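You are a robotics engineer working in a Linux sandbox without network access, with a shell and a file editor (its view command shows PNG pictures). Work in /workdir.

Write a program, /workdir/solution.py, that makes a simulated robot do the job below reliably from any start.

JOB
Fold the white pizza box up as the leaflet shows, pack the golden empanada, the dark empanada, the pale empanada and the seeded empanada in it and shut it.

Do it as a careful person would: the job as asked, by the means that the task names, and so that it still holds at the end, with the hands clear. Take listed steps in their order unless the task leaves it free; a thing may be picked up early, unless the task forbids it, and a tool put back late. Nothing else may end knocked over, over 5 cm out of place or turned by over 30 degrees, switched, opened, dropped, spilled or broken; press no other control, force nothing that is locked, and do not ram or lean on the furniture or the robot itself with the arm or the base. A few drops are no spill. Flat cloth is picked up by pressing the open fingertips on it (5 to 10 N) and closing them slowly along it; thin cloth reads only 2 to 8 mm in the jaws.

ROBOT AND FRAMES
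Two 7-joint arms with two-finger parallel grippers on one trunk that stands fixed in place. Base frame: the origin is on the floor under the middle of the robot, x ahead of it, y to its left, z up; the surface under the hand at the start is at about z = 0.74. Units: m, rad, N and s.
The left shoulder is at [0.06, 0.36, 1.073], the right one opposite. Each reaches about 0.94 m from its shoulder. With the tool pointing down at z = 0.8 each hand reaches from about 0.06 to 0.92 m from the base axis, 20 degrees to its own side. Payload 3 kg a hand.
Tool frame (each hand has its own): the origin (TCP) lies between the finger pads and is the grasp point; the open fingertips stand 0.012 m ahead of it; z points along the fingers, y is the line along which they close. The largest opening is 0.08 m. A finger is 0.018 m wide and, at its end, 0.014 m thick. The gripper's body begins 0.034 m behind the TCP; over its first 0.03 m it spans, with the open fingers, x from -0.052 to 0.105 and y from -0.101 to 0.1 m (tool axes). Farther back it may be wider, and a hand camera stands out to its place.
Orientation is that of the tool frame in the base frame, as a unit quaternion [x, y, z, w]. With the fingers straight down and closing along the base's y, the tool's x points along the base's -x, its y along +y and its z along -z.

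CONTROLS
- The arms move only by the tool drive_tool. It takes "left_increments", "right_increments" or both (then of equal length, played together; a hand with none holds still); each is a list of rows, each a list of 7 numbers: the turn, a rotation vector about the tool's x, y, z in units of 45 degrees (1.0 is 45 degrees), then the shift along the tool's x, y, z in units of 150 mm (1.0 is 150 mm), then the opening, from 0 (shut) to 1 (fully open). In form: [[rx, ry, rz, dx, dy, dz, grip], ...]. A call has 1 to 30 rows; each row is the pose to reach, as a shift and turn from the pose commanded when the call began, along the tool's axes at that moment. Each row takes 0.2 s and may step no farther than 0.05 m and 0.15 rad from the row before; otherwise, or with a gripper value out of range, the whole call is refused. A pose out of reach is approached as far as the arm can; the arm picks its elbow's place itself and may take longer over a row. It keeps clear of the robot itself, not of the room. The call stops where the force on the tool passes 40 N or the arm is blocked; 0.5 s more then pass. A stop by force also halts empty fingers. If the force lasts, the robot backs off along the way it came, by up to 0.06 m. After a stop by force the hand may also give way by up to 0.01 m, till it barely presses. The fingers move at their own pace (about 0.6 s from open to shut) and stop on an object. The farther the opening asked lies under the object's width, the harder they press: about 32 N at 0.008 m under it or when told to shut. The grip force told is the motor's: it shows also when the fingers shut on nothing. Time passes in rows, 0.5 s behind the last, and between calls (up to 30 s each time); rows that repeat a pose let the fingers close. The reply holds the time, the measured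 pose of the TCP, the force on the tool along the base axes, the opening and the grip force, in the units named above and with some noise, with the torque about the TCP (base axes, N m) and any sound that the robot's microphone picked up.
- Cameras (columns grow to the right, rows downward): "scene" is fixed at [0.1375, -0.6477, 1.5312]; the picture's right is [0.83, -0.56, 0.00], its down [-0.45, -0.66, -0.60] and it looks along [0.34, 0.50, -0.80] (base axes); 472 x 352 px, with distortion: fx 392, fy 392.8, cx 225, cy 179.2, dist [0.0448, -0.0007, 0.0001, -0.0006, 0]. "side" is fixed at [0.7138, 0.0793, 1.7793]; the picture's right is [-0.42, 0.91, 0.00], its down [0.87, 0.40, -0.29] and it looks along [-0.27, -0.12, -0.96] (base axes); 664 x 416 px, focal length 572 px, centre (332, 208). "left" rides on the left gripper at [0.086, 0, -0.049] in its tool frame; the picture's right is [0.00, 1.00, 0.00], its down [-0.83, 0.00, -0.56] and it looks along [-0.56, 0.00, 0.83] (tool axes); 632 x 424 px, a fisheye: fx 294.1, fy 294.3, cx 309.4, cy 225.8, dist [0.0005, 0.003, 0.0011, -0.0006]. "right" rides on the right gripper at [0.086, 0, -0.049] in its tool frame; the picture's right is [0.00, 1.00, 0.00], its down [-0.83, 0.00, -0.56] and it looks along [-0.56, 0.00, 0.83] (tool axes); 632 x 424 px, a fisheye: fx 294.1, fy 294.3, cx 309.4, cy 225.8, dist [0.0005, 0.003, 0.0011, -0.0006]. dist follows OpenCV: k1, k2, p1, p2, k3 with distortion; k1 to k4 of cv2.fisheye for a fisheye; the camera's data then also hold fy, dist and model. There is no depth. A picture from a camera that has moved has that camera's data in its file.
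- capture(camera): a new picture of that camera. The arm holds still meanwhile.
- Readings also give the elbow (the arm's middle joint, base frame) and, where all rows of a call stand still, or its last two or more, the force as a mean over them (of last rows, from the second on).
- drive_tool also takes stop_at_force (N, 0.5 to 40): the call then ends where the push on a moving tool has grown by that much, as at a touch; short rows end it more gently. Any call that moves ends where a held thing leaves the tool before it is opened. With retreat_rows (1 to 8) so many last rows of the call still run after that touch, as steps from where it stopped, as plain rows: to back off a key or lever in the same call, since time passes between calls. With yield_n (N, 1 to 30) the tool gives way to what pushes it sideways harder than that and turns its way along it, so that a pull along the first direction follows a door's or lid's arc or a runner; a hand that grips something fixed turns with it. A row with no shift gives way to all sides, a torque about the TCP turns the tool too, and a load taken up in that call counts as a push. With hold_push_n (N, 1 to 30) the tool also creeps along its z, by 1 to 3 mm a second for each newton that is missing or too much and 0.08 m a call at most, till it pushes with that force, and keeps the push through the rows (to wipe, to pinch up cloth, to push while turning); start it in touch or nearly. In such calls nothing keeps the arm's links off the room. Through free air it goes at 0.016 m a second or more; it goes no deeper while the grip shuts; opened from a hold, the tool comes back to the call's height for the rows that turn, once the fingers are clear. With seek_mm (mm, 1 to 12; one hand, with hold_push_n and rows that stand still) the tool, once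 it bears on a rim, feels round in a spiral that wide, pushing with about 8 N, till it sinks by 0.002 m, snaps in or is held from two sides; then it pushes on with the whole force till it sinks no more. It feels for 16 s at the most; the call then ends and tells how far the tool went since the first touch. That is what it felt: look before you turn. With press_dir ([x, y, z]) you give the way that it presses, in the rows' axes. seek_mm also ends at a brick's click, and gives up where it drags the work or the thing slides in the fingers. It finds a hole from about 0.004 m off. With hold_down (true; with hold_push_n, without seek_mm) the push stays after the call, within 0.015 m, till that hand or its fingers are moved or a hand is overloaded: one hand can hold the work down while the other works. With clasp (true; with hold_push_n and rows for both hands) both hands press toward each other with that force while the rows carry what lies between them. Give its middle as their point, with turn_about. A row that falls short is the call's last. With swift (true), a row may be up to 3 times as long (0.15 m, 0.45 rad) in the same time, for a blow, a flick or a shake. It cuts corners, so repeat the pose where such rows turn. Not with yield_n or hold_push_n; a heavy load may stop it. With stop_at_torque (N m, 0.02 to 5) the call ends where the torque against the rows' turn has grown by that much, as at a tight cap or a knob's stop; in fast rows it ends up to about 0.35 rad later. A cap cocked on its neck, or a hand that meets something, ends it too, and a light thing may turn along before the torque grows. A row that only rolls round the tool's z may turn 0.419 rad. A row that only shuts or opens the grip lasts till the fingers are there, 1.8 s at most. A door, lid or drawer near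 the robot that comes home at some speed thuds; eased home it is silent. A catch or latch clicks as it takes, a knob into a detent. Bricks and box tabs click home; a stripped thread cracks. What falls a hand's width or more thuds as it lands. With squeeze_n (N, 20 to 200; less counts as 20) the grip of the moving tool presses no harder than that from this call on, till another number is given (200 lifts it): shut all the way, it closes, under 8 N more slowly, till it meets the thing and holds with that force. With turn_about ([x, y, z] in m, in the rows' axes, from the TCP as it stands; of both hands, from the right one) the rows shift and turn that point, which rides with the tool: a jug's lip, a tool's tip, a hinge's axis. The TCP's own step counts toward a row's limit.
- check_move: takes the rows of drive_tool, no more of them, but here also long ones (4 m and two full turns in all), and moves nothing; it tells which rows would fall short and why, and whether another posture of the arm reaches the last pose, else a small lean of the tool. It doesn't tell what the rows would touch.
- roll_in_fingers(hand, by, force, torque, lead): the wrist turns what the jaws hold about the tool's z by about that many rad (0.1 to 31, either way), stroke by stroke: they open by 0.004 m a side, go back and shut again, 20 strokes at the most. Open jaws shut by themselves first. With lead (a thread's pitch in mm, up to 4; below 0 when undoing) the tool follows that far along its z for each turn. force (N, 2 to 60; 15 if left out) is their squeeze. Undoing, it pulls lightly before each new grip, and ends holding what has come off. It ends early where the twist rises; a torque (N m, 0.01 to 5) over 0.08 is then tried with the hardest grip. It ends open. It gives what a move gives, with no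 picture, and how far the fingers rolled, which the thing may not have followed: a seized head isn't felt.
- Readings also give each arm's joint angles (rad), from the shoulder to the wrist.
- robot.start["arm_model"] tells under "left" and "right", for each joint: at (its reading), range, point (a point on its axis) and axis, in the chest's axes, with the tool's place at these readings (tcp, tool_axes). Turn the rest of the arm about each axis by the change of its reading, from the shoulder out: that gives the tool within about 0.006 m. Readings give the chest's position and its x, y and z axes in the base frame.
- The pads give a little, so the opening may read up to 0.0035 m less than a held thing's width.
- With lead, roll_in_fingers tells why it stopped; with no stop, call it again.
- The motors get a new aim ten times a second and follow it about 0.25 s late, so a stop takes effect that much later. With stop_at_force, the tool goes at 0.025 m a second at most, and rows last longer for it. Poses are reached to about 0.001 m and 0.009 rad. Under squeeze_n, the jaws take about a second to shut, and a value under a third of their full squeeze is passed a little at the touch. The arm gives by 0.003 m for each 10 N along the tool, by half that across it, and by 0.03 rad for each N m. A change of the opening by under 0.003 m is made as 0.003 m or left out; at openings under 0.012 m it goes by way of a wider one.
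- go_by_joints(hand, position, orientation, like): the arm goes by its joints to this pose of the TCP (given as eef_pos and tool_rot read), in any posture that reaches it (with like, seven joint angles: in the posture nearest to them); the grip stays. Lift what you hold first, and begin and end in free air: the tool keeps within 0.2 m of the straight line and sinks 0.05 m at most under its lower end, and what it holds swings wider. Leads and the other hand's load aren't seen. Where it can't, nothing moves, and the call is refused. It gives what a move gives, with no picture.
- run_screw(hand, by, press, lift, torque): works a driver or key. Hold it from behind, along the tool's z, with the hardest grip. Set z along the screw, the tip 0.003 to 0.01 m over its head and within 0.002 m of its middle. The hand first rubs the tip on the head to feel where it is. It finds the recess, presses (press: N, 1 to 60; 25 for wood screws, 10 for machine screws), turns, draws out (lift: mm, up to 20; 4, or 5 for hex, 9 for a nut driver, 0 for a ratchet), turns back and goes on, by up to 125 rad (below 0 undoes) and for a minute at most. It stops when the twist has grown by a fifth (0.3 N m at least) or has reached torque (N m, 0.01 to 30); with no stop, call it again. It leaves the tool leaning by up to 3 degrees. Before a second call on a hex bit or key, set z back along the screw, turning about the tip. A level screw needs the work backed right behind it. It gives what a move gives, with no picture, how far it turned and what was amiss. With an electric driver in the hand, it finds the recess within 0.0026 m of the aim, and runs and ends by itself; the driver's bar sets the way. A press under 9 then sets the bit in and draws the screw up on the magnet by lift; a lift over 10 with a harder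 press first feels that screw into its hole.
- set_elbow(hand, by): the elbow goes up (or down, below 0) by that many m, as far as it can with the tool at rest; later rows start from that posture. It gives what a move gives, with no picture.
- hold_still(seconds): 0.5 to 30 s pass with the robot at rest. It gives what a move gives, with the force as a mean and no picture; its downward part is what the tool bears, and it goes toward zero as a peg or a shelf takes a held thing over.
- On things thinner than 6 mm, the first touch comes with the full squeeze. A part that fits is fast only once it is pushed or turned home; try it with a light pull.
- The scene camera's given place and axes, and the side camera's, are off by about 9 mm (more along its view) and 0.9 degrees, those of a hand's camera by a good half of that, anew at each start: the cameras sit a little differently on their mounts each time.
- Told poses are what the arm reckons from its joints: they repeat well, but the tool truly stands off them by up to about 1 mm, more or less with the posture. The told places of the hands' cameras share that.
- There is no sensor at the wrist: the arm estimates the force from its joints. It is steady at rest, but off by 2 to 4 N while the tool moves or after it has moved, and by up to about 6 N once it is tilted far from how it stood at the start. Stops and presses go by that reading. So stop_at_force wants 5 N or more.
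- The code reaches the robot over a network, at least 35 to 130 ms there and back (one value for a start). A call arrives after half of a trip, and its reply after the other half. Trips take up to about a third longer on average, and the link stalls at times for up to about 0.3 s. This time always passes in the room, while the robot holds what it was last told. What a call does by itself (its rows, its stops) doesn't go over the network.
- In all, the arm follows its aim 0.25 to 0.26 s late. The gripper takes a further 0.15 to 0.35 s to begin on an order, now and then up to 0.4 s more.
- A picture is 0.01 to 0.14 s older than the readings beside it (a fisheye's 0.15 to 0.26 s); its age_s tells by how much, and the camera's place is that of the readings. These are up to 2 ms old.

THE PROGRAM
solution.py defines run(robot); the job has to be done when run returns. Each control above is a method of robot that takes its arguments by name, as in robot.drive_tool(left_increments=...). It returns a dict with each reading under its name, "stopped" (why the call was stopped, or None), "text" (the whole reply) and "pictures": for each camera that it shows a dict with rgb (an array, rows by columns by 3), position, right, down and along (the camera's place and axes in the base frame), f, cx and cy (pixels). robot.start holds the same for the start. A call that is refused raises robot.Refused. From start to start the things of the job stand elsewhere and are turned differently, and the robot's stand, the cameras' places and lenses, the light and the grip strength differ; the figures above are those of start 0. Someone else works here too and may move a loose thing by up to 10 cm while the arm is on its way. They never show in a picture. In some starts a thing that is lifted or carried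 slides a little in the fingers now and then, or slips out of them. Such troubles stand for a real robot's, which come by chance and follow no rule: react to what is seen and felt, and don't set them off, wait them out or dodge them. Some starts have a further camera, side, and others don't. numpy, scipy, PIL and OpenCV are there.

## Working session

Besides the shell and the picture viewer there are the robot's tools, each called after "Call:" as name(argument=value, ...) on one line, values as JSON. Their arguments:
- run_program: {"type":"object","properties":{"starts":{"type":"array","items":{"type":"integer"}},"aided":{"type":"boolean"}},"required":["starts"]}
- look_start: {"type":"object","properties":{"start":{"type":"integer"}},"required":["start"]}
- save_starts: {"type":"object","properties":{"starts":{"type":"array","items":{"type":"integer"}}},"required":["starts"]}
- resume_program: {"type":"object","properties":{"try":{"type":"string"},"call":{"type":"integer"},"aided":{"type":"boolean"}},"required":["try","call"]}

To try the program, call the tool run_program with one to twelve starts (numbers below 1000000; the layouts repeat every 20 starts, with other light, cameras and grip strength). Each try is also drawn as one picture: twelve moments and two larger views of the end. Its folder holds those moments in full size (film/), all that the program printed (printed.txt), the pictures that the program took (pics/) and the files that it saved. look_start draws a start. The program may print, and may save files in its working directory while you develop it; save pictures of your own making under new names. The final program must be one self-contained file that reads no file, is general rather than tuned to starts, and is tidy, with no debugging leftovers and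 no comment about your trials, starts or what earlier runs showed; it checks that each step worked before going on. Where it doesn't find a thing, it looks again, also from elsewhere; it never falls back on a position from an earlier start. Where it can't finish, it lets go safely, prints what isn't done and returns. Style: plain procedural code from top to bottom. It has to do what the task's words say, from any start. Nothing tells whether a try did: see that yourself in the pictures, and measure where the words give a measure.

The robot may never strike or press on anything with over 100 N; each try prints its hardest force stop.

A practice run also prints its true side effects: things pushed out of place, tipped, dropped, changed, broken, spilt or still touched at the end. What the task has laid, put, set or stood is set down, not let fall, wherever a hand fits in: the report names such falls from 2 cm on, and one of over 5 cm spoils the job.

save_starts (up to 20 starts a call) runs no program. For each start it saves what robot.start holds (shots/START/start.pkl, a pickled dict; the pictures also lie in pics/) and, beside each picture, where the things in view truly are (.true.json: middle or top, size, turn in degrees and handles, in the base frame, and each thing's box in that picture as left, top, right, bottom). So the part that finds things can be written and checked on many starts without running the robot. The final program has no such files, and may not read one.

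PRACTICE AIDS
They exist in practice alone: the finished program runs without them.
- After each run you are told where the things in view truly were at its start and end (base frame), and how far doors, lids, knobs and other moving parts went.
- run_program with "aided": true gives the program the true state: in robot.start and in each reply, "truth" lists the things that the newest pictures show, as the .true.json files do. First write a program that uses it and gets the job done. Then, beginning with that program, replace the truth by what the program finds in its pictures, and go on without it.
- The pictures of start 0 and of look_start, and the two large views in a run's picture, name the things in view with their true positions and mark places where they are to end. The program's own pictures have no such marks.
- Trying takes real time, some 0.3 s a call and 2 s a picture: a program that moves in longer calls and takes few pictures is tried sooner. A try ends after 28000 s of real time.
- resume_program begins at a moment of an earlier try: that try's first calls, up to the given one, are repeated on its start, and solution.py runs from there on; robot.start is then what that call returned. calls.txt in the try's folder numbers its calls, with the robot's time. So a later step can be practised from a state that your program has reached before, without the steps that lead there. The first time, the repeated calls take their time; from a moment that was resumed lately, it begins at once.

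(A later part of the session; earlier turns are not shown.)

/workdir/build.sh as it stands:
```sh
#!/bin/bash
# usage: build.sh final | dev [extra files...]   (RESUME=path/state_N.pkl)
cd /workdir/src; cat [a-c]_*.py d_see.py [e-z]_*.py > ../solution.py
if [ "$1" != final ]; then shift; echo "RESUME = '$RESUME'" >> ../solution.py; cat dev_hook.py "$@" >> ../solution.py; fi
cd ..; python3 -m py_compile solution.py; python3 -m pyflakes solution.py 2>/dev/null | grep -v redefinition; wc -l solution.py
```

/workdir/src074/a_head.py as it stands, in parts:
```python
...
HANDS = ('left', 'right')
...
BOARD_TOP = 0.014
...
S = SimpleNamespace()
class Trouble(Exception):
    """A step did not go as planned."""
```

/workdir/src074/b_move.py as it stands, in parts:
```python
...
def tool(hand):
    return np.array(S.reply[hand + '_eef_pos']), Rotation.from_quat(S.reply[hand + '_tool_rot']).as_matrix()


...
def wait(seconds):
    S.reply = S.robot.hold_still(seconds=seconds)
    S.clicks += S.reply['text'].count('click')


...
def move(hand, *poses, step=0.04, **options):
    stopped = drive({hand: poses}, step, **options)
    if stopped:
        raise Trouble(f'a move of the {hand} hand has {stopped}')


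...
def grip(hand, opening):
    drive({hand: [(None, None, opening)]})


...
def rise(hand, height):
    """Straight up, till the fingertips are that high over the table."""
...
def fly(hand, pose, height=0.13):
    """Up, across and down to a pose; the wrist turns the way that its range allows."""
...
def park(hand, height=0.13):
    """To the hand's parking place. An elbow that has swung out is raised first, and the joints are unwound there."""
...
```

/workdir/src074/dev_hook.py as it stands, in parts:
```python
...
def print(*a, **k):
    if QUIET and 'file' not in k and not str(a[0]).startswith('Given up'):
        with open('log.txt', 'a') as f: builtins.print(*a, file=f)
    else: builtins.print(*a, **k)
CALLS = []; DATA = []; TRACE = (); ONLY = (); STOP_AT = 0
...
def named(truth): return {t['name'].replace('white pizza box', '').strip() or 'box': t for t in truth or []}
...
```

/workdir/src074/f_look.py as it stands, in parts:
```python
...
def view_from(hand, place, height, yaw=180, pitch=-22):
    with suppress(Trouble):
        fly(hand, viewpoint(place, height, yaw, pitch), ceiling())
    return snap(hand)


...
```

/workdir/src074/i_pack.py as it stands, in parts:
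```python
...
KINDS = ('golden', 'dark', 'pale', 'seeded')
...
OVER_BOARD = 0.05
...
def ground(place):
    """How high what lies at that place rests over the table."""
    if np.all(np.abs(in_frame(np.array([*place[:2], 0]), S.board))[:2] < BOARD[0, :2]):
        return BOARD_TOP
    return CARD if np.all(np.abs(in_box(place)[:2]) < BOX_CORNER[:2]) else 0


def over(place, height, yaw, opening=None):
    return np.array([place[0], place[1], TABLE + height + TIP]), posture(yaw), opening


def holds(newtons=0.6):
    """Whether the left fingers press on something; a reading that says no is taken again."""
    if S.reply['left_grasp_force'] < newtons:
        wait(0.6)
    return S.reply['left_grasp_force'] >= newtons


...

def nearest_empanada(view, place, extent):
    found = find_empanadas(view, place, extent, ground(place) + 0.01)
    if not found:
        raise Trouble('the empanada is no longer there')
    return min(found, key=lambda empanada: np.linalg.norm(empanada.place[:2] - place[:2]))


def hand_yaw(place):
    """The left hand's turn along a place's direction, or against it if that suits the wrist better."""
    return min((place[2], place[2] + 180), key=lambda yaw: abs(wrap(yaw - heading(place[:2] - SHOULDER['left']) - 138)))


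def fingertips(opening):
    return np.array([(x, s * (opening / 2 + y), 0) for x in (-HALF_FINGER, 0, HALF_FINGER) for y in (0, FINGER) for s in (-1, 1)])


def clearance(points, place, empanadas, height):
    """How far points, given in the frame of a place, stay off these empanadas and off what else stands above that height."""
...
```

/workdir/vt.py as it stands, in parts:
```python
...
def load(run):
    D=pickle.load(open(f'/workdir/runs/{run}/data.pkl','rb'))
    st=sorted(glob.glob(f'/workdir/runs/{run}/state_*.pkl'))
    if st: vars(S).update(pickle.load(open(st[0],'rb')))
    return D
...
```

```bash
cd /workdir && python3 - <<'E'
import pickle,glob,numpy as np
for d in sorted(glob.glob('runs/074*/calls.pkl')):
    C=pickle.load(open(d,'rb')); row=[]
    for c in C:
        if 'close_softly' in c['stack']:
            r=c['r']; ask=c['kw']['left_increments'][-1][6]*80 if c['name']=='drive_tool' else 0
            row.append(f"{ask:.2f}>{r['left_width']*1000:.1f}" + (f"/{r['left_grasp_force']:.1f}" if r['left_grasp_force']>.25 else '') if ask else f"[{r['left_width']*1000:.1f}/{r['left_grasp_force']:.1f}]")
        elif row:
            print(d[14:16],' '.join(row).replace('.00>','>')); row=[]
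E
```

```text
32 66>65.4 62.30>62.3 58.60>58.5 54.90>54.3 51.20>51.7 47.77>48.6/2.8 [48.6/3.2]
32 66>65.4 62.30>62.3 58.60>58.5 54.90>54.3 51.20>51.7 47.77>48.3/2.4 [48.3/1.8]
32 66>66.1 62.30>61.9 58.60>58.9 54.90>55.1 51.20>50.9 47.31>47.9/2.8 [47.9/3.5]
32 66>66.1 62.30>61.9 58.60>58.9 54.90>55.1 51.20>50.9 47.31>48.3/3.2 [48.3/4.0]
37 66>65.7 62.30>62.7 58.60>58.7 54.90>54.8 51.20>51.7 47.05>47.9/3.6 [47.9/3.8]
37 66>65.8 62.30>62.8 58.60>58.8 54.90>54.8 51.20>50.8 47.13>47.7/3.2 [47.7/2.5]
37 66>65.7 62.30>62.7 58.60>58.7 54.90>54.8 51.20>51.7 47.05>47.7/3.0 [47.7/3.3]
37 66>65.7 62.30>62.7 58.60>58.7 54.90>54.8 51.20>51.7 47.05>47.9/3.4 [47.9/3.8]
43 66>65.5 62.30>62.8 58.60>58.9 54.90>55.0/0.3 51.20>50.7/0.4 47.11>47.6/6.5 [47.6/6.9]
43 66>65.9 62.30>62.0 58.60>58.9 54.90>55.0 51.20>51.1 47.31>48.4/4.6 [48.4/4.3]
43 66>65.9 62.30>62.0 58.60>58.9 54.90>55.0 51.20>51.1 47.31>48.0/3.1 [48.0/2.8]
43 66>65.9 62.30>62.8 58.60>58.9 54.90>55.0 51.20>50.7 47.19>43.7/22.4 47.19>46.8 [46.8/0.1] [46.8/0.1] 66>65.9 62.05>61.6 58.10>57.7 54.15>53.8 50.20>49.9 46.11>46.0/1.6 [46.0/1.6]
43 66>65.9 62.30>62.8 58.60>58.9 54.90>55.0 51.20>50.7 47.19>46.8 [46.8/0.0] [46.8/0.1] 66>65.9 62.05>61.6 58.10>57.7 54.15>53.8 50.20>49.9 46.11>46.0/1.1 [46.0/0.9] [46.0/0.6] 66>65.9 61.80>62.0 57.60>58.1 53.40>53.0 49.20>49.1 45.35>45.2/1.4 [45.2/1.7]
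44 66>66.0 62.30>61.9 58.60>58.8 54.90>54.9 51.20>50.8 47.21>47.9/2.8 [47.9/2.0]
44 66>66.0 62.30>61.9 58.60>58.8 54.90>54.9 51.20>50.8 47.21>47.9/2.4 [47.9/2.1]
44 66>66.0 62.30>61.9 58.60>58.8 54.90>54.9 51.20>50.8 47.21>47.9/2.1 [47.9/2.2]
44 66>66.0 62.30>61.9 58.60>58.8 54.90>54.9 51.20>50.8 47.21>48.3/2.3 [48.3/2.3]
49 66>65.8 62.30>62.6 58.60>58.8 54.90>54.7 51.20>51.6 48.03>48.2/2.0 [48.2/2.1]
49 66>66.0 62.30>61.9 58.60>59.0 54.90>55.0 51.20>50.9 47.29>48.0/3.1 [48.0/3.2]
49 66>66.0 62.30>61.9 58.60>59.0 54.90>55.0 51.20>50.9 47.29>47.8/3.2 [47.8/2.1]
49 66>65.8 62.30>62.9 58.60>58.8 54.90>54.7 51.20>50.9 47.15>48.0/3.7 [48.0/3.3]
50 66>65.9 62.30>62.0 58.60>58.9 54.90>55.0 51.20>51.1 47.31>47.6/2.4 [47.6/2.2]
50 66>65.5 62.30>62.8 58.60>58.9 54.90>54.6 51.20>50.7 47.03>47.6/3.2 [47.6/3.1]
50 66>65.5 62.30>62.8 58.60>58.5 54.90>54.6 51.20>51.5 47.91>48.0/1.0 [48.4/2.4]
50 66>65.9 62.30>62.0 58.60>58.9 54.90>55.0 51.20>51.1 47.31>48.0/1.9 [48.0/2.6]
51 66>66.0 62.30>62.0 58.60>58.9 54.90>54.9 51.20>51.2 47.33>48.0/2.8 [48.0/3.0]
51 66>66.0 62.30>62.0 58.60>58.9 54.90>54.9 51.20>51.2 47.33>48.0/2.8 [48.0/2.7]
51 66>66.0 62.30>62.0 58.60>58.9 54.90>54.9 51.20>51.2 47.33>48.0/3.5 [48.0/3.3]
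51 66>66.0 62.30>62.0 58.60>58.9 54.90>54.9 51.20>51.2 47.33>48.0/3.3 [48.0/2.9]
52 66>65.8 62.30>62.9 58.60>58.8 54.90>54.7 51.20>50.9 47.15>48.2/3.6 [48.2/2.4]
52 66>66.0 62.30>61.9 58.60>59.0 54.90>55.0 51.20>50.9 47.29>48.0/2.4 [48.0/2.3]
52 66>66.0 62.30>61.9 58.60>59.0 54.90>55.0 51.20>50.9 47.29>48.0/2.5 [48.0/2.0]
52 66>66.0 62.30>61.9 58.60>59.0 54.90>55.0 51.20>50.9 47.29>48.5/3.8 [48.5/3.0]
53 66>65.5 62.30>62.4 58.60>58.5 54.90>54.6 51.20>51.5 47.83>48.4/3.0 [48.4/2.6]
53 66>65.9 62.30>62.0 58.60>58.9 54.90>55.0 51.20>51.1 47.31>48.0/2.6 [48.0/2.7]
53 66>65.9 62.30>61.6 58.60>58.9 54.90>55.0 51.20>50.7 47.15>47.6/2.3 [47.6/3.4]
53 66>65.5 62.30>62.8 58.60>58.9 54.90>54.6 51.20>50.7 47.03>47.6/3.1 [47.6/3.0]
54 66>65.8 62.30>62.8 58.60>58.8 54.90>54.8 51.20>50.8 47.13>47.9/4.0 [47.9/4.4]
54 66>65.8 62.30>62.8 58.60>58.8 54.90>54.8 51.20>50.8 47.13>47.7/4.2 [47.7/4.2]
54 66>65.7 62.30>62.7 58.60>58.7 54.90>54.8 51.20>50.7 47.05>47.5/3.9 [47.5/3.8]
54 66>65.5 62.30>62.5 58.60>58.7 54.90>54.6 51.20>51.6 47.91>48.1/2.4 [48.1/2.7]
55 66>65.9 62.30>62.1 58.60>58.9 54.90>55.0 51.20>50.9 47.29>47.7/3.2 [47.7/3.6]
55 66>65.9 62.30>62.7 58.60>58.9 54.90>54.7 51.20>50.9 47.15>47.4/2.9 [47.4/3.1]
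55 66>65.6 62.30>62.4 58.60>58.6 54.90>54.4 51.20>51.5 47.83>48.0/2.0 [48.0/2.4]
55 66>65.9 62.30>62.1 58.60>58.9 54.90>55.0 51.20>50.9 47.29>47.7/3.4 [47.7/2.5]
56 66>65.9 62.30>61.9 58.60>59.0 54.90>55.1 51.20>51.1 47.33>47.9/2.1 [47.9/2.1]
56 66>65.9 62.30>61.9 58.60>59.0 54.90>55.1 51.20>51.1 47.33>47.9/2.4 [47.9/2.4]
56 66>65.9 62.30>61.9 58.60>59.0 54.90>55.1 51.20>51.1 47.33>47.9/2.2 [47.9/2.6]
56 66>65.9 62.30>61.9 58.60>59.0 54.90>55.1 51.20>51.1 47.33>47.9/2.3 [47.9/2.0]
```

```bash
cd /workdir && python3 - <<'E'
import glob,numpy as np
np.set_printoptions(precision=2,suppress=True,linewidth=200)
for f in sorted(glob.glob('runs/073*/log.txt')):
    R=np.array([[float(x) for x in l.split()[1:10]] for l in open(f) if l.startswith('TRIAL')])
    R=R[R[:,1]==2]
    k,h,w0,fr,wa,fa,wb,fb,z=R.T
    ask=w0-3-fr; aim=w0-4; bad=(wa<45)|(fa>7.2)
    g=~bad; F=(fa+fb)/2; e=wb-aim
    kp=(F[g]*e[g]).sum()/(e[g]**2).sum()
    A=np.c_[np.ones(g.sum()),aim[g]-47]; cf=np.linalg.lstsq(A,F[g],rcond=None)[0]; ce=np.linalg.lstsq(A,e[g],rcond=None)[0]
    print(f[8:16],len(R),f'kp {kp:.1f} F {cf} e {ce} sdF {np.std(fa[g]-fb[g])/1.41:.2f} sd e {np.std(e[g]-A@ce):.2f} top excess',np.sort((wb-ask)[g])[-4:],'Fmax',F[g].max(),'bad',[(round(a,2),round(b,2),int(c)) for a,b,c in zip(aim[bad],ask[bad],k[bad])])
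E
sed -n 1,22p runs/073_start5/log.txt
```

```text
_start14 60 kp 3.8 F [ 1.52 -0.68] e [ 0.2  -0.18] sdF 0.28 sd e 0.42 top excess [0.73 0.78 0.83 0.85] Fmax 6.65 bad []
_start20 53 kp 3.6 F [ 3.14 -1.4 ] e [ 0.83 -0.39] sdF 0.26 sd e 0.14 top excess [0.96 1.   1.01 1.12] Fmax 4.7 bad [(np.float64(47.24), np.float64(47.68), 0)]
_start26 60 kp 3.1 F [ 1.58 -1.02] e [ 0.43 -0.37] sdF 0.19 sd e 0.43 top excess [0.92 0.99 1.   1.11] Fmax 5.1 bad []
_start31 48 kp 2.9 F [ 1.74 -0.57] e [ 0.47 -0.26] sdF 0.23 sd e 0.41 top excess [0.94 1.02 1.05 1.07] Fmax 4.949999999999999 bad [(np.float64(46.08), np.float64(46.12), 2)]
_start32 60 kp 3.1 F [ 2.72 -1.08] e [ 0.82 -0.42] sdF 0.32 sd e 0.33 top excess [1.12 1.12 1.23 1.31] Fmax 4.65 bad []
_start36 60 kp 3.0 F [ 1.38 -0.22] e [ 0.19 -0.13] sdF 0.24 sd e 0.37 top excess [0.56 0.56 0.69 0.8 ] Fmax 5.8 bad [(np.float64(46.52), np.float64(46.66), 2)]
_start42 49 kp 3.3 F [ 0.87 -0.63] e [ 0.27 -0.16] sdF 0.17 sd e 0.37 top excess [0.86 0.87 0.89 0.99] Fmax 4.949999999999999 bad [(np.float64(45.92), np.float64(46.08), 0)]
_start43 60 kp 3.0 F [ 1.08 -0.1 ] e [ 0.22 -0.02] sdF 0.20 sd e 0.48 top excess [0.87 0.88 1.03 1.15] Fmax 4.7 bad []
_start45 60 kp 4.0 F [ 3.33 -1.65] e [ 0.83 -0.41] sdF 0.30 sd e 0.07 top excess [1.11 1.14 1.21 1.31] Fmax 5.35 bad []
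_start48 60 kp 2.7 F [ 2.9  -1.28] e [ 0.98 -0.51] sdF 0.26 sd e 0.23 top excess [1.3  1.38 1.5  1.55] Fmax 6.699999999999999 bad []
_start5/ 60 kp 4.3 F [ 2.28 -0.66] e [ 0.53 -0.18] sdF 0.29 sd e 0.32 top excess [0.78 0.79 0.88 1.01] Fmax 4.35 bad []
_start59 60 kp 3.4 F [ 3.07 -1.36] e [ 0.85 -0.49] sdF 0.31 sd e 0.15 top excess [1.08 1.09 1.12 1.2 ] Fmax 4.95 bad []
TRIAL 0 14.0 51.00 0.68 47.0 0.1 47.0 0.8 13.9 62.0 58.0 55.0 51.0 51.0
TRIAL 0 11.0 50.00 0.68 47.0 4.2 47.0 4.3 11.3 62.0 58.0 55.0 50.0 50.0
TRIAL 0 8.0 50.00 0.68 47.0 4.5 47.0 5.1 8.6 62.0 58.0 55.0 50.0 50.0
TRIAL 0 5.0 52.00 0.68 48.4 1.5 48.4 1.3 5.0 62.0 58.0 55.0 52.0 52.0
TRIAL 0 2.0 50.40 0.72 47.3 3.8 47.3 3.3 2.2 61.4 58.4 54.4 50.4 50.4
TRIAL 0 2.0 51.32 0.71 47.9 2.6 47.9 2.4 2.2 61.3 58.3 54.2 51.4 51.4
TRIAL 0 2.0 50.90 0.75 47.6 3.3 47.6 3.0 2.3 61.9 57.8 55.0 50.9 50.9
TRIAL 0 2.0 50.60 0.58 47.4 4.3 47.4 3.6 2.3 61.6 57.6 54.6 50.6 50.6
TRIAL 0 2.0 50.40 0.67 47.3 3.8 47.3 3.7 2.4 61.4 58.4 54.4 50.4 50.4
TRIAL 0 2.0 50.28 0.66 47.3 3.7 47.3 4.0 2.4 61.3 58.3 54.2 50.3 50.3
TRIAL 0 2.0 50.28 0.85 47.2 4.5 47.2 4.1 2.3 61.3 58.3 54.2 50.3 50.3
TRIAL 0 2.0 51.20 1.00 47.8 2.6 47.8 2.5 2.4 61.2 58.2 55.2 51.2 51.2
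TRIAL 0 2.0 51.80 0.69 48.2 1.9 48.2 1.9 2.4 61.8 57.8 54.8 51.8 51.8
TRIAL 0 2.0 51.20 0.95 47.8 1.9 47.8 2.6 2.4 61.2 58.2 54.2 51.2 51.2
TRIAL 0 2.0 50.80 0.71 47.6 3.2 47.6 3.4 2.5 61.8 57.8 54.8 50.8 50.8
TRIAL 0 2.0 50.60 0.79 47.4 3.7 47.4 3.7 2.6 61.6 57.6 54.6 50.6 50.6
TRIAL 1 2.0 51.40 0.63 48.0 2.5 48.0 2.6 1.8 61.4 58.4 54.4 51.4 51.4
TRIAL 1 2.0 51.00 0.75 47.8 2.6 47.8 3.7 1.9 62.0 58.0 55.0 51.0 51.0
TRIAL 1 2.0 50.74 0.76 47.5 3.2 47.5 3.2 1.9 61.7 57.7 54.7 50.8 50.8
TRIAL 1 2.0 50.50 0.74 47.3 3.0 47.3 3.8 1.9 61.4 58.6 54.5 50.5 50.5
TRIAL 1 2.0 50.28 0.99 47.3 3.7 47.3 4.5 2.0 61.3 58.3 54.2 50.3 50.3
TRIAL 1 2.0 51.32 0.99 47.9 2.7 47.9 2.9 2.0 61.3 58.3 54.2 51.4 51.4
```

```bash
cd /workdir && python3 - <<'E'
import glob,numpy as np
for f in sorted(glob.glob('runs/073*/log.txt')):
    R=np.array([[float(x) for x in l.split()[1:10]] for l in open(f) if l.startswith('TRIAL')])
    for kk in range(4):
        Q=R[R[:,0]==kk]; k,h,w0,fr,wa,fa,wb,fb,z=Q.T
        nat=wb+fb/2.6
        low=np.nonzero((nat<48.2)&(h<12))[0]
        if len(low):
            i=low[0]
            print(f[8:16],kk,f'n{len(Q)} first low {i}:',' | '.join(f'h{h[j]:.0f} aim{w0[j]-4:.1f} f{fr[j]:.2f} {wa[j]}/{fa[j]} {wb[j]}/{fb[j]}' for j in range(max(i-2,0),min(i+2,len(Q)))))
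E
```

```text
_start14 0 n16 first low 6: h2 aim46.7 f0.61 47.7/3.9 47.7/4.9 | h2 aim47.8 f0.93 48.1/2.4 48.1/2.5 | h2 aim47.1 f1.00 46.6/0.0 46.6/0.3 | h2 aim46.7 f0.64 46.6/0.0 46.6/0.1
_start14 1 n16 first low 3: h2 aim46.7 f0.69 47.7/4.4 47.7/4.7 | h2 aim46.7 f0.74 47.7/4.8 47.7/4.6 | h2 aim46.7 f0.97 46.6/0.0 46.6/0.0 | h2 aim46.7 f0.74 46.6/0.1 46.6/0.2
_start14 2 n16 first low 10: h2 aim46.7 f0.94 47.0/6.9 47.0/6.4 | h2 aim47.1 f0.71 47.7/3.8 47.7/4.0 | h2 aim46.7 f0.83 46.6/0.0 46.6/0.1 | h2 aim46.7 f0.81 46.6/0.0 46.6/0.2
_start14 3 n16 first low 6: h2 aim46.9 f0.91 47.4/4.8 47.4/5.7 | h2 aim48.1 f0.90 48.1/1.3 48.5/0.0 | h2 aim47.4 f0.89 47.4/0.0 47.4/0.0 | h2 aim47.4 f0.92 47.4/0.0 47.4/0.0
_start20 0 n9 first low 8: h2 aim46.5 f0.91 47.4/3.8 47.4/4.1 | h2 aim47.6 f0.97 48.3/2.5 48.0/2.5 | h2 aim47.2 f0.56 42.0/15.7 47.7/0.1
_start26 0 n16 first low 14: h2 aim46.9 f0.89 48.0/3.3 48.0/3.4 | h2 aim47.9 f0.95 48.4/1.7 48.4/2.0 | h2 aim47.4 f0.93 47.7/0.0 47.7/0.1 | h2 aim46.7 f0.86 46.8/0.1 46.8/0.3
_start26 1 n16 first low 7: h2 aim46.5 f0.69 47.7/4.0 47.7/3.9 | h2 aim47.6 f0.65 48.4/2.0 48.4/2.1 | h2 aim47.3 f0.98 47.7/0.0 47.7/0.0 | h2 aim47.6 f0.61 47.7/0.0 47.7/0.1
_start26 2 n16 first low 7: h2 aim46.7 f0.75 47.7/2.9 47.7/3.5 | h2 aim47.7 f0.97 47.4/4.4 47.4/5.0 | h2 aim47.3 f0.98 46.8/0.1 46.8/0.2 | h2 aim46.9 f0.63 46.8/0.5 46.8/0.1
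_start26 3 n16 first low 2: h2 aim46.3 f0.65 47.4/4.2 47.4/4.2 | h2 aim46.5 f0.66 47.7/3.3 47.7/3.9 | h2 aim46.6 f0.85 47.1/0.1 47.1/0.0 | h2 aim48.2 f0.67 48.0/0.1 48.0/0.0
_start31 0 n16 first low 6: h2 aim47.1 f0.68 48.1/2.9 48.1/3.0 | h2 aim48.1 f0.88 48.5/1.7 48.5/1.7 | h2 aim47.5 f0.86 47.4/0.2 47.4/0.2 | h2 aim47.4 f0.86 47.4/0.0 47.4/0.1
_start31 1 n16 first low 5: h2 aim47.4 f0.57 48.1/2.9 48.1/3.0 | h2 aim47.1 f0.91 47.7/1.3 47.7/1.3 | h2 aim46.7 f0.75 47.4/1.3 47.4/1.7 | h2 aim46.4 f0.81 47.0/2.1 47.0/2.5
_start31 2 n4 first low 2: h2 aim46.9 f0.87 48.1/3.5 48.1/2.9 | h2 aim47.1 f0.63 47.7/4.1 47.7/4.0 | h2 aim46.7 f0.99 46.6/0.4 47.0/0.8 | h2 aim46.1 f0.96 42.5/18.8 46.6/1.2
_start31 3 n16 first low 8: h2 aim46.7 f0.76 47.7/4.0 47.7/3.6 | h2 aim47.8 f0.64 48.5/1.6 48.5/1.8 | h2 aim46.3 f0.76 47.0/0.1 47.0/0.9 | h2 aim47.1 f0.89 47.0/0.2 47.0/0.4
_start32 2 n16 first low 10: h2 aim47.2 f0.63 48.3/1.9 48.3/2.2 | h2 aim46.2 f0.97 47.1/3.9 47.5/4.3 | h2 aim46.5 f0.55 46.4/0.0 46.7/0.6 | h2 aim46.8 f0.76 46.7/0.7 46.7/0.4
_start36 1 n16 first low 7: h2 aim47.0 f0.88 47.0/5.0 47.0/4.5 | h2 aim48.1 f0.70 48.3/1.2 48.3/1.8 | h2 aim46.4 f0.83 46.2/0.1 46.2/0.0 | h2 aim46.2 f0.92 46.2/0.0 46.2/0.1
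_start36 2 n16 first low 4: h2 aim46.6 f0.93 46.6/5.6 46.6/6.0 | h2 aim46.6 f0.75 47.4/4.0 47.4/3.0 | h2 aim46.4 f0.87 46.2/0.1 46.2/0.0 | h2 aim46.2 f0.59 46.2/0.1 46.2/0.0
_start36 3 n16 first low 1: h2 aim47.2 f0.68 47.8/2.5 47.8/2.7 | h2 aim46.8 f0.97 47.4/0.0 47.4/0.0 | h2 aim46.2 f0.56 46.2/0.0 46.2/0.1
_start42 0 n5 first low 4: h8 aim46.9 f0.68 47.9/2.8 47.9/3.1 | h5 aim46.9 f0.68 47.9/3.1 47.9/2.9 | h2 aim45.9 f0.84 46.3/9.4 46.3/1.4
_start42 1 n16 first low 0: h2 aim46.3 f0.66 46.6/0.1 46.8/0.1 | h2 aim46.8 f0.56 46.8/0.0 46.8/0.2
_start42 2 n16 first low 9: h2 aim46.9 f0.81 47.3/4.8 47.3/5.1 | h2 aim46.4 f0.55 47.7/4.4 47.7/4.0 | h2 aim46.8 f0.87 46.8/0.1 46.8/0.0 | h2 aim47.8 f0.64 47.9/0.2 47.9/0.0
_start42 3 n16 first low 2: h2 aim46.8 f0.75 47.9/3.2 47.9/3.3 | h2 aim47.9 f0.63 48.4/1.4 48.4/2.0 | h2 aim47.5 f0.88 47.9/0.1 47.9/0.0 | h2 aim46.9 f0.82 47.0/0.0 47.0/0.0
_start43 1 n16 first low 0: h2 aim46.2 f0.91 46.4/0.1 46.4/0.0 | h2 aim46.7 f0.63 46.4/0.0 46.4/0.0
_start43 2 n16 first low 2: h2 aim47.6 f0.85 48.4/2.0 48.4/1.8 | h2 aim47.2 f1.00 47.2/4.6 47.2/4.3 | h2 aim46.2 f0.96 46.0/0.0 46.0/0.1 | h2 aim47.1 f0.63 47.2/0.1 47.2/0.0
_start43 3 n16 first low 6: h2 aim45.9 f0.58 47.2/5.0 47.2/4.4 | h2 aim46.3 f0.69 47.6/4.3 47.6/4.6 | h2 aim46.3 f0.80 46.4/0.1 46.4/0.1 | h2 aim46.7 f0.66 46.4/0.0 46.4/0.1
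_start5/ 3 n16 first low 2: h2 aim47.8 f0.93 48.2/1.5 48.2/1.5 | h2 aim47.3 f0.64 47.9/2.2 47.9/2.4 | h2 aim45.8 f0.66 46.0/0.0 46.0/0.1 | h2 aim47.0 f0.67 47.0/0.0 47.0/0.1
```

```bash
cd /workdir && python3 - <<'E'
import glob,numpy as np
rows=[]
for f in sorted(glob.glob('runs/073*/log.txt')):
    R=np.array([[float(x) for x in l.split()[1:10]] for l in open(f) if l.startswith('TRIAL')])
    for kk in range(4):
        for k,h,w0,fr,wa,fa,wb,fb,z in R[R[:,0]==kk]:
            if h>12: continue
            nat=wb+fb/2.6; aim=w0-4
            bad=nat<48.35 or fb<.45 or wa<45
            extra=(not bad) and (wb-aim)<0.45*(fa+fb)/2/3.4 and fa>3
            rows.append((aim,fr,bad,extra))
            if bad: break
R=np.array(rows,float)
fe=[.55,.6,.66,.72,.78,.84,.9,1.01]; ae=[45.5,46.4,46.8,47.2,47.6,48.5]
print('aim/f ',*[f'{a:.2f}-    ' for a in fe[:-1]])
for a,b in zip(ae,ae[1:]):
    print(f'{a}-',*[ (lambda m:f'{int(R[m,2].sum())}+{int(R[m,3].sum())}/{m.sum():<5}')((R[:,0]>=a)&(R[:,0]<b)&(R[:,1]>=c)&(R[:,1]<d)) for c,d in zip(fe,fe[1:])])
E
```

```text
aim/f  0.55-     0.60-     0.66-     0.72-     0.78-     0.84-     0.90-    
45.5- 0+0/9     0+0/12    3+0/22    1+0/8     1+0/8     1+0/8     2+0/10   
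46.4- 1+0/6     0+0/9     0+0/22    0+0/21    2+0/11    3+3/14    2+4/27   
46.8- 0+2/13    0+0/15    0+0/30    0+0/14    0+1/12    0+4/21    3+3/21   
47.2- 1+2/12    0+0/18    0+0/18    0+0/9     0+0/14    2+1/12    3+0/25   
47.6- 0+2/7     0+0/9     0+0/12    0+0/7     0+0/8     0+0/10    1+5/23   
```

```bash
cd /workdir
python3 - <<'E'
import re
s=open('src/i_pack.py').read()
a=s.index('def holds('); b=s.index('def nearest_empanada')
s=s[:a]+'''def holds():
    """Whether the left fingers press on something; a reading that says no is taken again."""
    if S.reply['left_grasp_force'] < 0.6:
        wait(0.6)
    return S.reply['left_grasp_force'] >= 0.6


def close_softly():
    """Close the left fingers on an empanada with about 2 N, a millimetre tighter at each try.

    They move by whole millimetres, and squeeze on unless that takes them a little past the opening asked. So their
    width is read at several steps on the way, and the last step asked for is a third of a millimetre short."""
    widest, opening = S.aim['left'][2], 0.0481
    for _ in range(7):
        widths, forces = [], []
        for step in np.linspace(widest, opening + 0.004, int((widest - opening) / 0.0035)):
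            grip('left', step)
            widths.append(S.reply['left_width'])
        gone = np.array(widths) - widths[-1]
        width = widths[-1] + np.mean(gone - np.round(gone, 3))
        grip('left', width - round(width - opening, 3) + 0.00033)
        for _ in range(3):
            wait(0.5)
            forces.append(S.reply['left_grasp_force'])
        if np.mean(forces) > 1.4:
            return
        opening = S.reply['left_width'] - 0.001
    raise Trouble('the fingers find no empanada')


'''+s[b:]
open('src/i_pack.py','w').write(s)
E
cat > src/dev_g.py <<'E'
QUIET = True
def do_job(to_do):
    S.mount = {h: np.zeros(6) for h in HANDS}; S.table_edge = 0.2
    park('right', 0.26)
    T = view_from('left', (0.5, 0.22), 0.42).T
    b = T['serving board']; S.board = np.array([*b['centre'][:2], b['yaw']]); S.box = np.array([5., 5, 180])
    rng = np.random.default_rng(int(b['centre'][0] * 1e4))
    def now(name):
        return named(S.reply.get('truth'))[name + ' empanada']
    def rel(name):
        p, M = tool('left'); e = now(name)
        return np.r_[(np.array(e['centre']) - p) @ M * 1000, e['tilt']]
    for k, name in enumerate(KINDS):
        if name + ' empanada' not in T: continue
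        wait(0.5); e = now(name); home = np.array([*e['centre'][:2], e['yaw']])
        for trial in range(11):
            e = now(name); place = np.array([*e['centre'][:2], e['yaw']])
            others = [np.array([*now(o)['centre'][:2], now(o)['yaw']]) for o in KINDS if o != name and o + ' empanada' in T]
            if e['tilt'] > 5 or clearance(fingertips(0.066), place, others, ground(place)) < 0.003: print('SKIP', k, trial); break
            place += rng.normal(0, (0.0012, 0.0012, 2.5)); yaw = hand_yaw(place)
            try:
                fly('left', over(place, OVER_BOARD, yaw, 0.066), OVER_BOARD)
                e2 = now(name)
                if np.linalg.norm(np.array(e2['centre']) - e['centre']) > .003: continue
                move('left', over(place, ground(place) + 0.002, yaw), step=0.01)
                n = len(CALLS); close_softly()
                seq = [c for c in CALLS[n:]]; txt = ''
                for c0, c in zip(seq, seq[1:]):
                    if c['name'] == 'hold_still':
                        if c0['name'] != 'hold_still': txt += f" | ask{c0['kw']['left_increments'][-1][6] * 80:.2f} {c0['r']['left_width'] * 1000:.1f}/{c0['r']['left_grasp_force']:.1f} {c['r']['left_width'] * 1000:.1f}/"
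                        txt += f"{c['r']['left_grasp_force']:.1f},"
                r0 = rel(name); rise('left', OVER_BOARD); g1 = S.reply['left_grasp_force']
                move('left', over(place + (0, -0.12, 0), OVER_BOARD, yaw + 35), over(home, OVER_BOARD, yaw), over(home, OVER_BOARD, yaw))
                r1 = rel(name); g2 = S.reply['left_grasp_force']
                move('left', over(home, BOARD_TOP + 0.0035, hand_yaw(home)), step=0.01)
                grip('left', 0.056)
                print('TRIAL', k, trial, txt, f'g {g1:.1f} {g2:.1f} slip', np.round(r1 - r0, 1))
            except Trouble as t:
                print('TROUBLE', k, trial, t); grip('left', 0.06); break
        rise('left', OVER_BOARD)
E
RESUME= ./build.sh dev dev_g.py
```

```text
1559 solution.py
```

Call:
run_program(starts=[119,43,14,26,31,36,42,45,48,54,53,37], aided=true)

```text
start 119: the program ran to its end; ended at 1125 s after 869 calls; force stops 0; side effects: none; picture: runs/078_start119/film.png
truly, at the start (base frame, m): white pizza box middle [0.445, -0.238, 0.741], turned 179.0 degrees; golden empanada middle [0.462, 0.132, 0.767], turned 3.0 degrees; white pizza box inside top [0.445, -0.239, 0.743], turned 179.0 degrees; dark empanada middle [0.473, 0.052, 0.767], turned 10.0 degrees; pale empanada middle [0.583, 0.145, 0.767], turned 12.0 degrees; seeded empanada middle [0.591, 0.065, 0.767], turned 5.0 degrees; white pizza box left side middle [0.573, -0.24, 0.741], turned to 0.0 degrees (shut 90.0, open 0.0); white pizza box left back ear middle [0.57, -0.356, 0.741], turned to 0.0 degrees (shut 90.0, open 0.0); leaflet middle [0.777, -0.36, 0.873], turned -99.0 degrees; white pizza box left front ear middle [0.574, -0.122, 0.741], turned to -0.0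 degrees (shut 90.0, open 0.0); white pizza box back wall middle [0.443, -0.355, 0.741], turned to -0.0 degrees (shut 90.0, open 0.0); white pizza box front wall middle [0.447, -0.12, 0.741], turned to -0.0 degrees (shut 90.0, open 0.0); serving board middle [0.527, 0.096, 0.747], turned -83.0 degrees; white pizza box wall top middle [0.448, -0.091, 0.741], turned to -0.0 degrees (shut 90.0, open 0.0); white pizza box left lid wing middle [0.558, -0.472, 0.741], turned to 0.0 degrees (shut 90.0, open 0.0); white pizza box inner wall middle [0.448, -0.063, 0.741], turned to -0.0 degrees (shut 90.0, open 0.0)
truly, at the end (base frame, m): white pizza box middle [0.445, -0.238, 0.741], turned 179.0 degrees; golden empanada middle [0.461, 0.132, 0.767], turned 3.0 degrees; white pizza box inside top [0.445, -0.239, 0.743], turned 179.0 degrees; dark empanada middle [0.473, 0.052, 0.767], turned 10.0 degrees; pale empanada middle [0.584, 0.145, 0.767], turned 13.0 degrees; seeded empanada middle [0.59, 0.065, 0.767], turned 5.0 degrees; serving board middle [0.527, 0.096, 0.747], turned -83.0 degrees; white pizza box left front ear middle [0.574, -0.122, 0.741], turned to -0.0 degrees (shut 90.0, open 0.0); white pizza box inner wall middle [0.448, -0.063, 0.741], turned to -0.0 degrees (shut 90.0, open 0.0); white pizza box wall top middle [0.448, -0.091, 0.741], turned to -0.0 degrees (shut 90.0, open 0.0); white pizza box front wall middle [0.447, -0.12, 0.741], turned to -0.0 degrees (shut 90.0, open 0.0); white pizza box lid flap middle [0.44, -0.574, 0.741], turned to 0.0 degrees (shut 90.0, open 0.0); white pizza box lid middle [0.441, -0.467, 0.741], turned to 0.0 degrees (shut 90.0, open 0.0); white pizza box left side middle [0.573, -0.24, 0.741], turned to 0.0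 degrees (shut 90.0, open 0.0); white pizza box left lid wing middle [0.558, -0.472, 0.741], turned to 0.0 degrees (shut 90.0, open 0.0); white pizza box right lid wing middle [0.324, -0.468, 0.741], turned to 0.0 degrees (shut 90.0, open 0.0)
truly, parts that move: white pizza box left side turns from 90 (shut) to 0 (open) degrees: 0 at the start, 0 to 0 on the way, 0 at the end; white pizza box left back ear turns from 90 (shut) to 0 (open) degrees: 0 at the start, 0 to 0 on the way, 0 at the end; white pizza box left front ear turns from 90 (shut) to 0 (open) degrees: -0 at the start, -0 to -0 on the way, -0 at the end; white pizza box back wall turns from 90 (shut) to 0 (open) degrees: -0 at the start, -0 to -0 on the way, -0 at the end; white pizza box front wall turns from 90 (shut) to 0 (open) degrees: -0 at the start, -0 to -0 on the way, -0 at the end; white pizza box wall top turns from 90 (shut) to 0 (open) degrees: -0 at the start, -0 to -0 on the way, -0 at the end; white pizza box left lid wing turns from 90 (shut) to 0 (open) degrees: 0 at the start, 0 to 0 on the way, 0 at the end; white pizza box inner wall turns from 90 (shut) to 0 (open) degrees: -0 at the start, -0 to -0 on the way, -0 at the end

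start 43: the program ran to its end; ended at 1081 s after 800 calls; force stops 0; side effects: none; picture: runs/078_start43/film.png
truly, at the start (base frame, m): white pizza box middle [0.532, -0.13, 0.741], turned 156.0 degrees; golden empanada middle [0.697, 0.368, 0.767], turned -41.0 degrees; white pizza box inside top [0.532, -0.132, 0.743], turned 156.0 degrees; dark empanada middle [0.65, 0.303, 0.767], turned -34.0 degrees; pale empanada middle [0.793, 0.294, 0.767], turned -32.0 degrees; seeded empanada middle [0.744, 0.231, 0.767], turned -39.0 degrees; white pizza box left side middle [0.648, -0.183, 0.741], turned to 0.0 degrees (shut 90.0, open 0.0); white pizza box left front ear middle [0.697, -0.076, 0.741], turned to -0.0 degrees (shut 90.0, open 0.0); white pizza box front wall middle [0.581, -0.023, 0.741], turned to -0.0 degrees (shut 90.0, open 0.0); leaflet middle [0.846, -0.231, 0.873], turned -89.0 degrees; white pizza box wall top middle [0.593, 0.003, 0.741], turned to -0.0 degrees (shut 90.0, open 0.0); white pizza box left back ear middle [0.6, -0.289, 0.741], turned to 0.0 degrees (shut 90.0, open 0.0); white pizza box inner wall middle [0.604, 0.029, 0.741], turned to -0.0 degrees (shut 90.0, open 0.0); white pizza box back wall middle [0.484, -0.237, 0.741], turned to -0.0 degrees (shut 90.0, open 0.0); white pizza box right side middle [0.417, -0.078, 0.741], turned to 0.0 degrees (shut 90.0, open 0.0); white pizza box right front ear middle [0.465, 0.029, 0.741], turned to -0.0 degrees (shut 90.0, open 0.0)
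truly, at the end (base frame, m): white pizza box middle [0.532, -0.13, 0.741], turned 156.0 degrees; golden empanada middle [0.697, 0.368, 0.767], turned -41.0 degrees; white pizza box inside top [0.532, -0.132, 0.743], turned 156.0 degrees; dark empanada middle [0.648, 0.305, 0.767], turned -35.0 degrees; pale empanada middle [0.795, 0.293, 0.767], turned -33.0 degrees; seeded empanada middle [0.745, 0.231, 0.767], turned -42.0 degrees; serving board middle [0.718, 0.297, 0.747], turned -127.0 degrees; white pizza box inner wall middle [0.604, 0.029, 0.741], turned to -0.0 degrees (shut 90.0, open 0.0); white pizza box wall top middle [0.593, 0.003, 0.741], turned to -0.0 degrees (shut 90.0, open 0.0); white pizza box front wall middle [0.581, -0.023, 0.741], turned to -0.0 degrees (shut 90.0, open 0.0); white pizza box left front ear middle [0.697, -0.076, 0.741], turned to -0.0 degrees (shut 90.0, open 0.0); white pizza box lid flap middle [0.394, -0.437, 0.741], turned to 0.0 degrees (shut 90.0, open 0.0); white pizza box right front ear middle [0.465, 0.029, 0.741], turned to -0.0 degrees (shut 90.0, open 0.0); white pizza box left lid wing middle [0.543, -0.39, 0.741], turned to 0.0 degrees (shut 90.0, open 0.0); white pizza box lid middle [0.438, -0.339, 0.741], turned to 0.0 degrees (shut 90.0, open 0.0); white pizza box right lid wing middle [0.33, -0.294, 0.741], turned to 0.0 degrees (shut 90.0, open 0.0)
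truly, parts that move: white pizza box left side turns from 90 (shut) to 0 (open) degrees: 0 at the start, 0 to 0 on the way, 0 at the end; white pizza box left front ear turns from 90 (shut) to 0 (open) degrees: -0 at the start, -0 to -0 on the way, -0 at the end; white pizza box front wall turns from 90 (shut) to 0 (open) degrees: -0 at the start, -0 to -0 on the way, -0 at the end; white pizza box wall top turns from 90 (shut) to 0 (open) degrees: -0 at the start, -0 to -0 on the way, -0 at the end; white pizza box left back ear turns from 90 (shut) to 0 (open) degrees: 0 at the start, 0 to 0 on the way, 0 at the end; white pizza box inner wall turns from 90 (shut) to 0 (open) degrees: -0 at the start, -0 to -0 on the way, -0 at the end; white pizza box back wall turns from 90 (shut) to 0 (open) degrees: -0 at the start, -0 to -0 on the way, -0 at the end; white pizza box right side turns from 90 (shut) to 0 (open) degrees: 0 at the start, 0 to 0 on the way, 0 at the end

start 14: the program ran to its end; ended at 705 s after 562 calls; force stops 1, the hardest at 42 N; side effects: baked empanada broken; baked empanada broken; pale empanada was let fall 3 cm into its place; picture: runs/078_start14/film.png
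truly, at the start (base frame, m): white pizza box middle [0.554, -0.168, 0.741], turned 161.0 degrees; golden empanada middle [0.417, 0.132, 0.767], turned 70.0 degrees; white pizza box inside top [0.553, -0.169, 0.743], turned 161.0 degrees; dark empanada middle [0.495, 0.112, 0.767], turned 77.0 degrees; pale empanada middle [0.451, 0.248, 0.767], turned 79.0 degrees; seeded empanada middle [0.528, 0.225, 0.767], turned 72.0 degrees; white pizza box back wall middle [0.516, -0.279, 0.741], turned to -0.0 degrees (shut 90.0, open 0.0); white pizza box left side middle [0.674, -0.208, 0.741], turned to 0.0 degrees (shut 90.0, open 0.0); white pizza box right side middle [0.433, -0.127, 0.741], turned to 0.0 degrees (shut 90.0, open 0.0); white pizza box front wall middle [0.591, -0.057, 0.741], turned to -0.0 degrees (shut 90.0, open 0.0); white pizza box left back ear middle [0.637, -0.319, 0.741], turned to 0.0 degrees (shut 90.0, open 0.0); serving board middle [0.475, 0.178, 0.747], turned -16.0 degrees; white pizza box right back ear middle [0.396, -0.238, 0.741], turned to 0.0 degrees (shut 90.0, open 0.0); white pizza box wall top middle [0.6, -0.029, 0.741], turned to -0.0 degrees (shut 90.0, open 0.0); white pizza box left front ear middle [0.711, -0.097, 0.741], turned to -0.0 degrees (shut 90.0, open 0.0); white pizza box right front ear middle [0.471, -0.016, 0.741], turned to -0.0 degrees (shut 90.0, open 0.0)
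truly, at the end (base frame, m): white pizza box middle [0.554, -0.168, 0.741], turned 161.0 degrees; golden empanada middle [0.417, 0.13, 0.766], turned 70.0 degrees; white pizza box inside top [0.553, -0.169, 0.743], turned 161.0 degrees; dark empanada middle [0.495, 0.11, 0.767], turned 77.0 degrees; pale empanada middle [0.456, 0.232, 0.765], turned 82.0 degrees; seeded empanada middle [0.528, 0.225, 0.767], turned 72.0 degrees; serving board middle [0.475, 0.177, 0.747], turned -16.0 degrees; white pizza box right front ear middle [0.471, -0.016, 0.741], turned to -0.0 degrees (shut 90.0, open 0.0); white pizza box inner wall middle [0.609, -0.002, 0.741], turned to -0.0 degrees (shut 90.0, open 0.0); white pizza box lid flap middle [0.446, -0.487, 0.741], turned to 0.0 degrees (shut 90.0, open 0.0); white pizza box wall top middle [0.6, -0.029, 0.741], turned to -0.0 degrees (shut 90.0, open 0.0); white pizza box front wall middle [0.591, -0.057, 0.741], turned to -0.0 degrees (shut 90.0, open 0.0); white pizza box lid middle [0.481, -0.385, 0.741], turned to 0.0 degrees (shut 90.0, open 0.0); white pizza box left lid wing middle [0.59, -0.426, 0.741], turned to 0.0 degrees (shut 90.0, open 0.0); white pizza box right lid wing middle [0.369, -0.351, 0.741], turned to 0.0 degrees (shut 90.0, open 0.0); white pizza box right side middle [0.433, -0.127, 0.741], turned to 0.0 degrees (shut 90.0, open 0.0)
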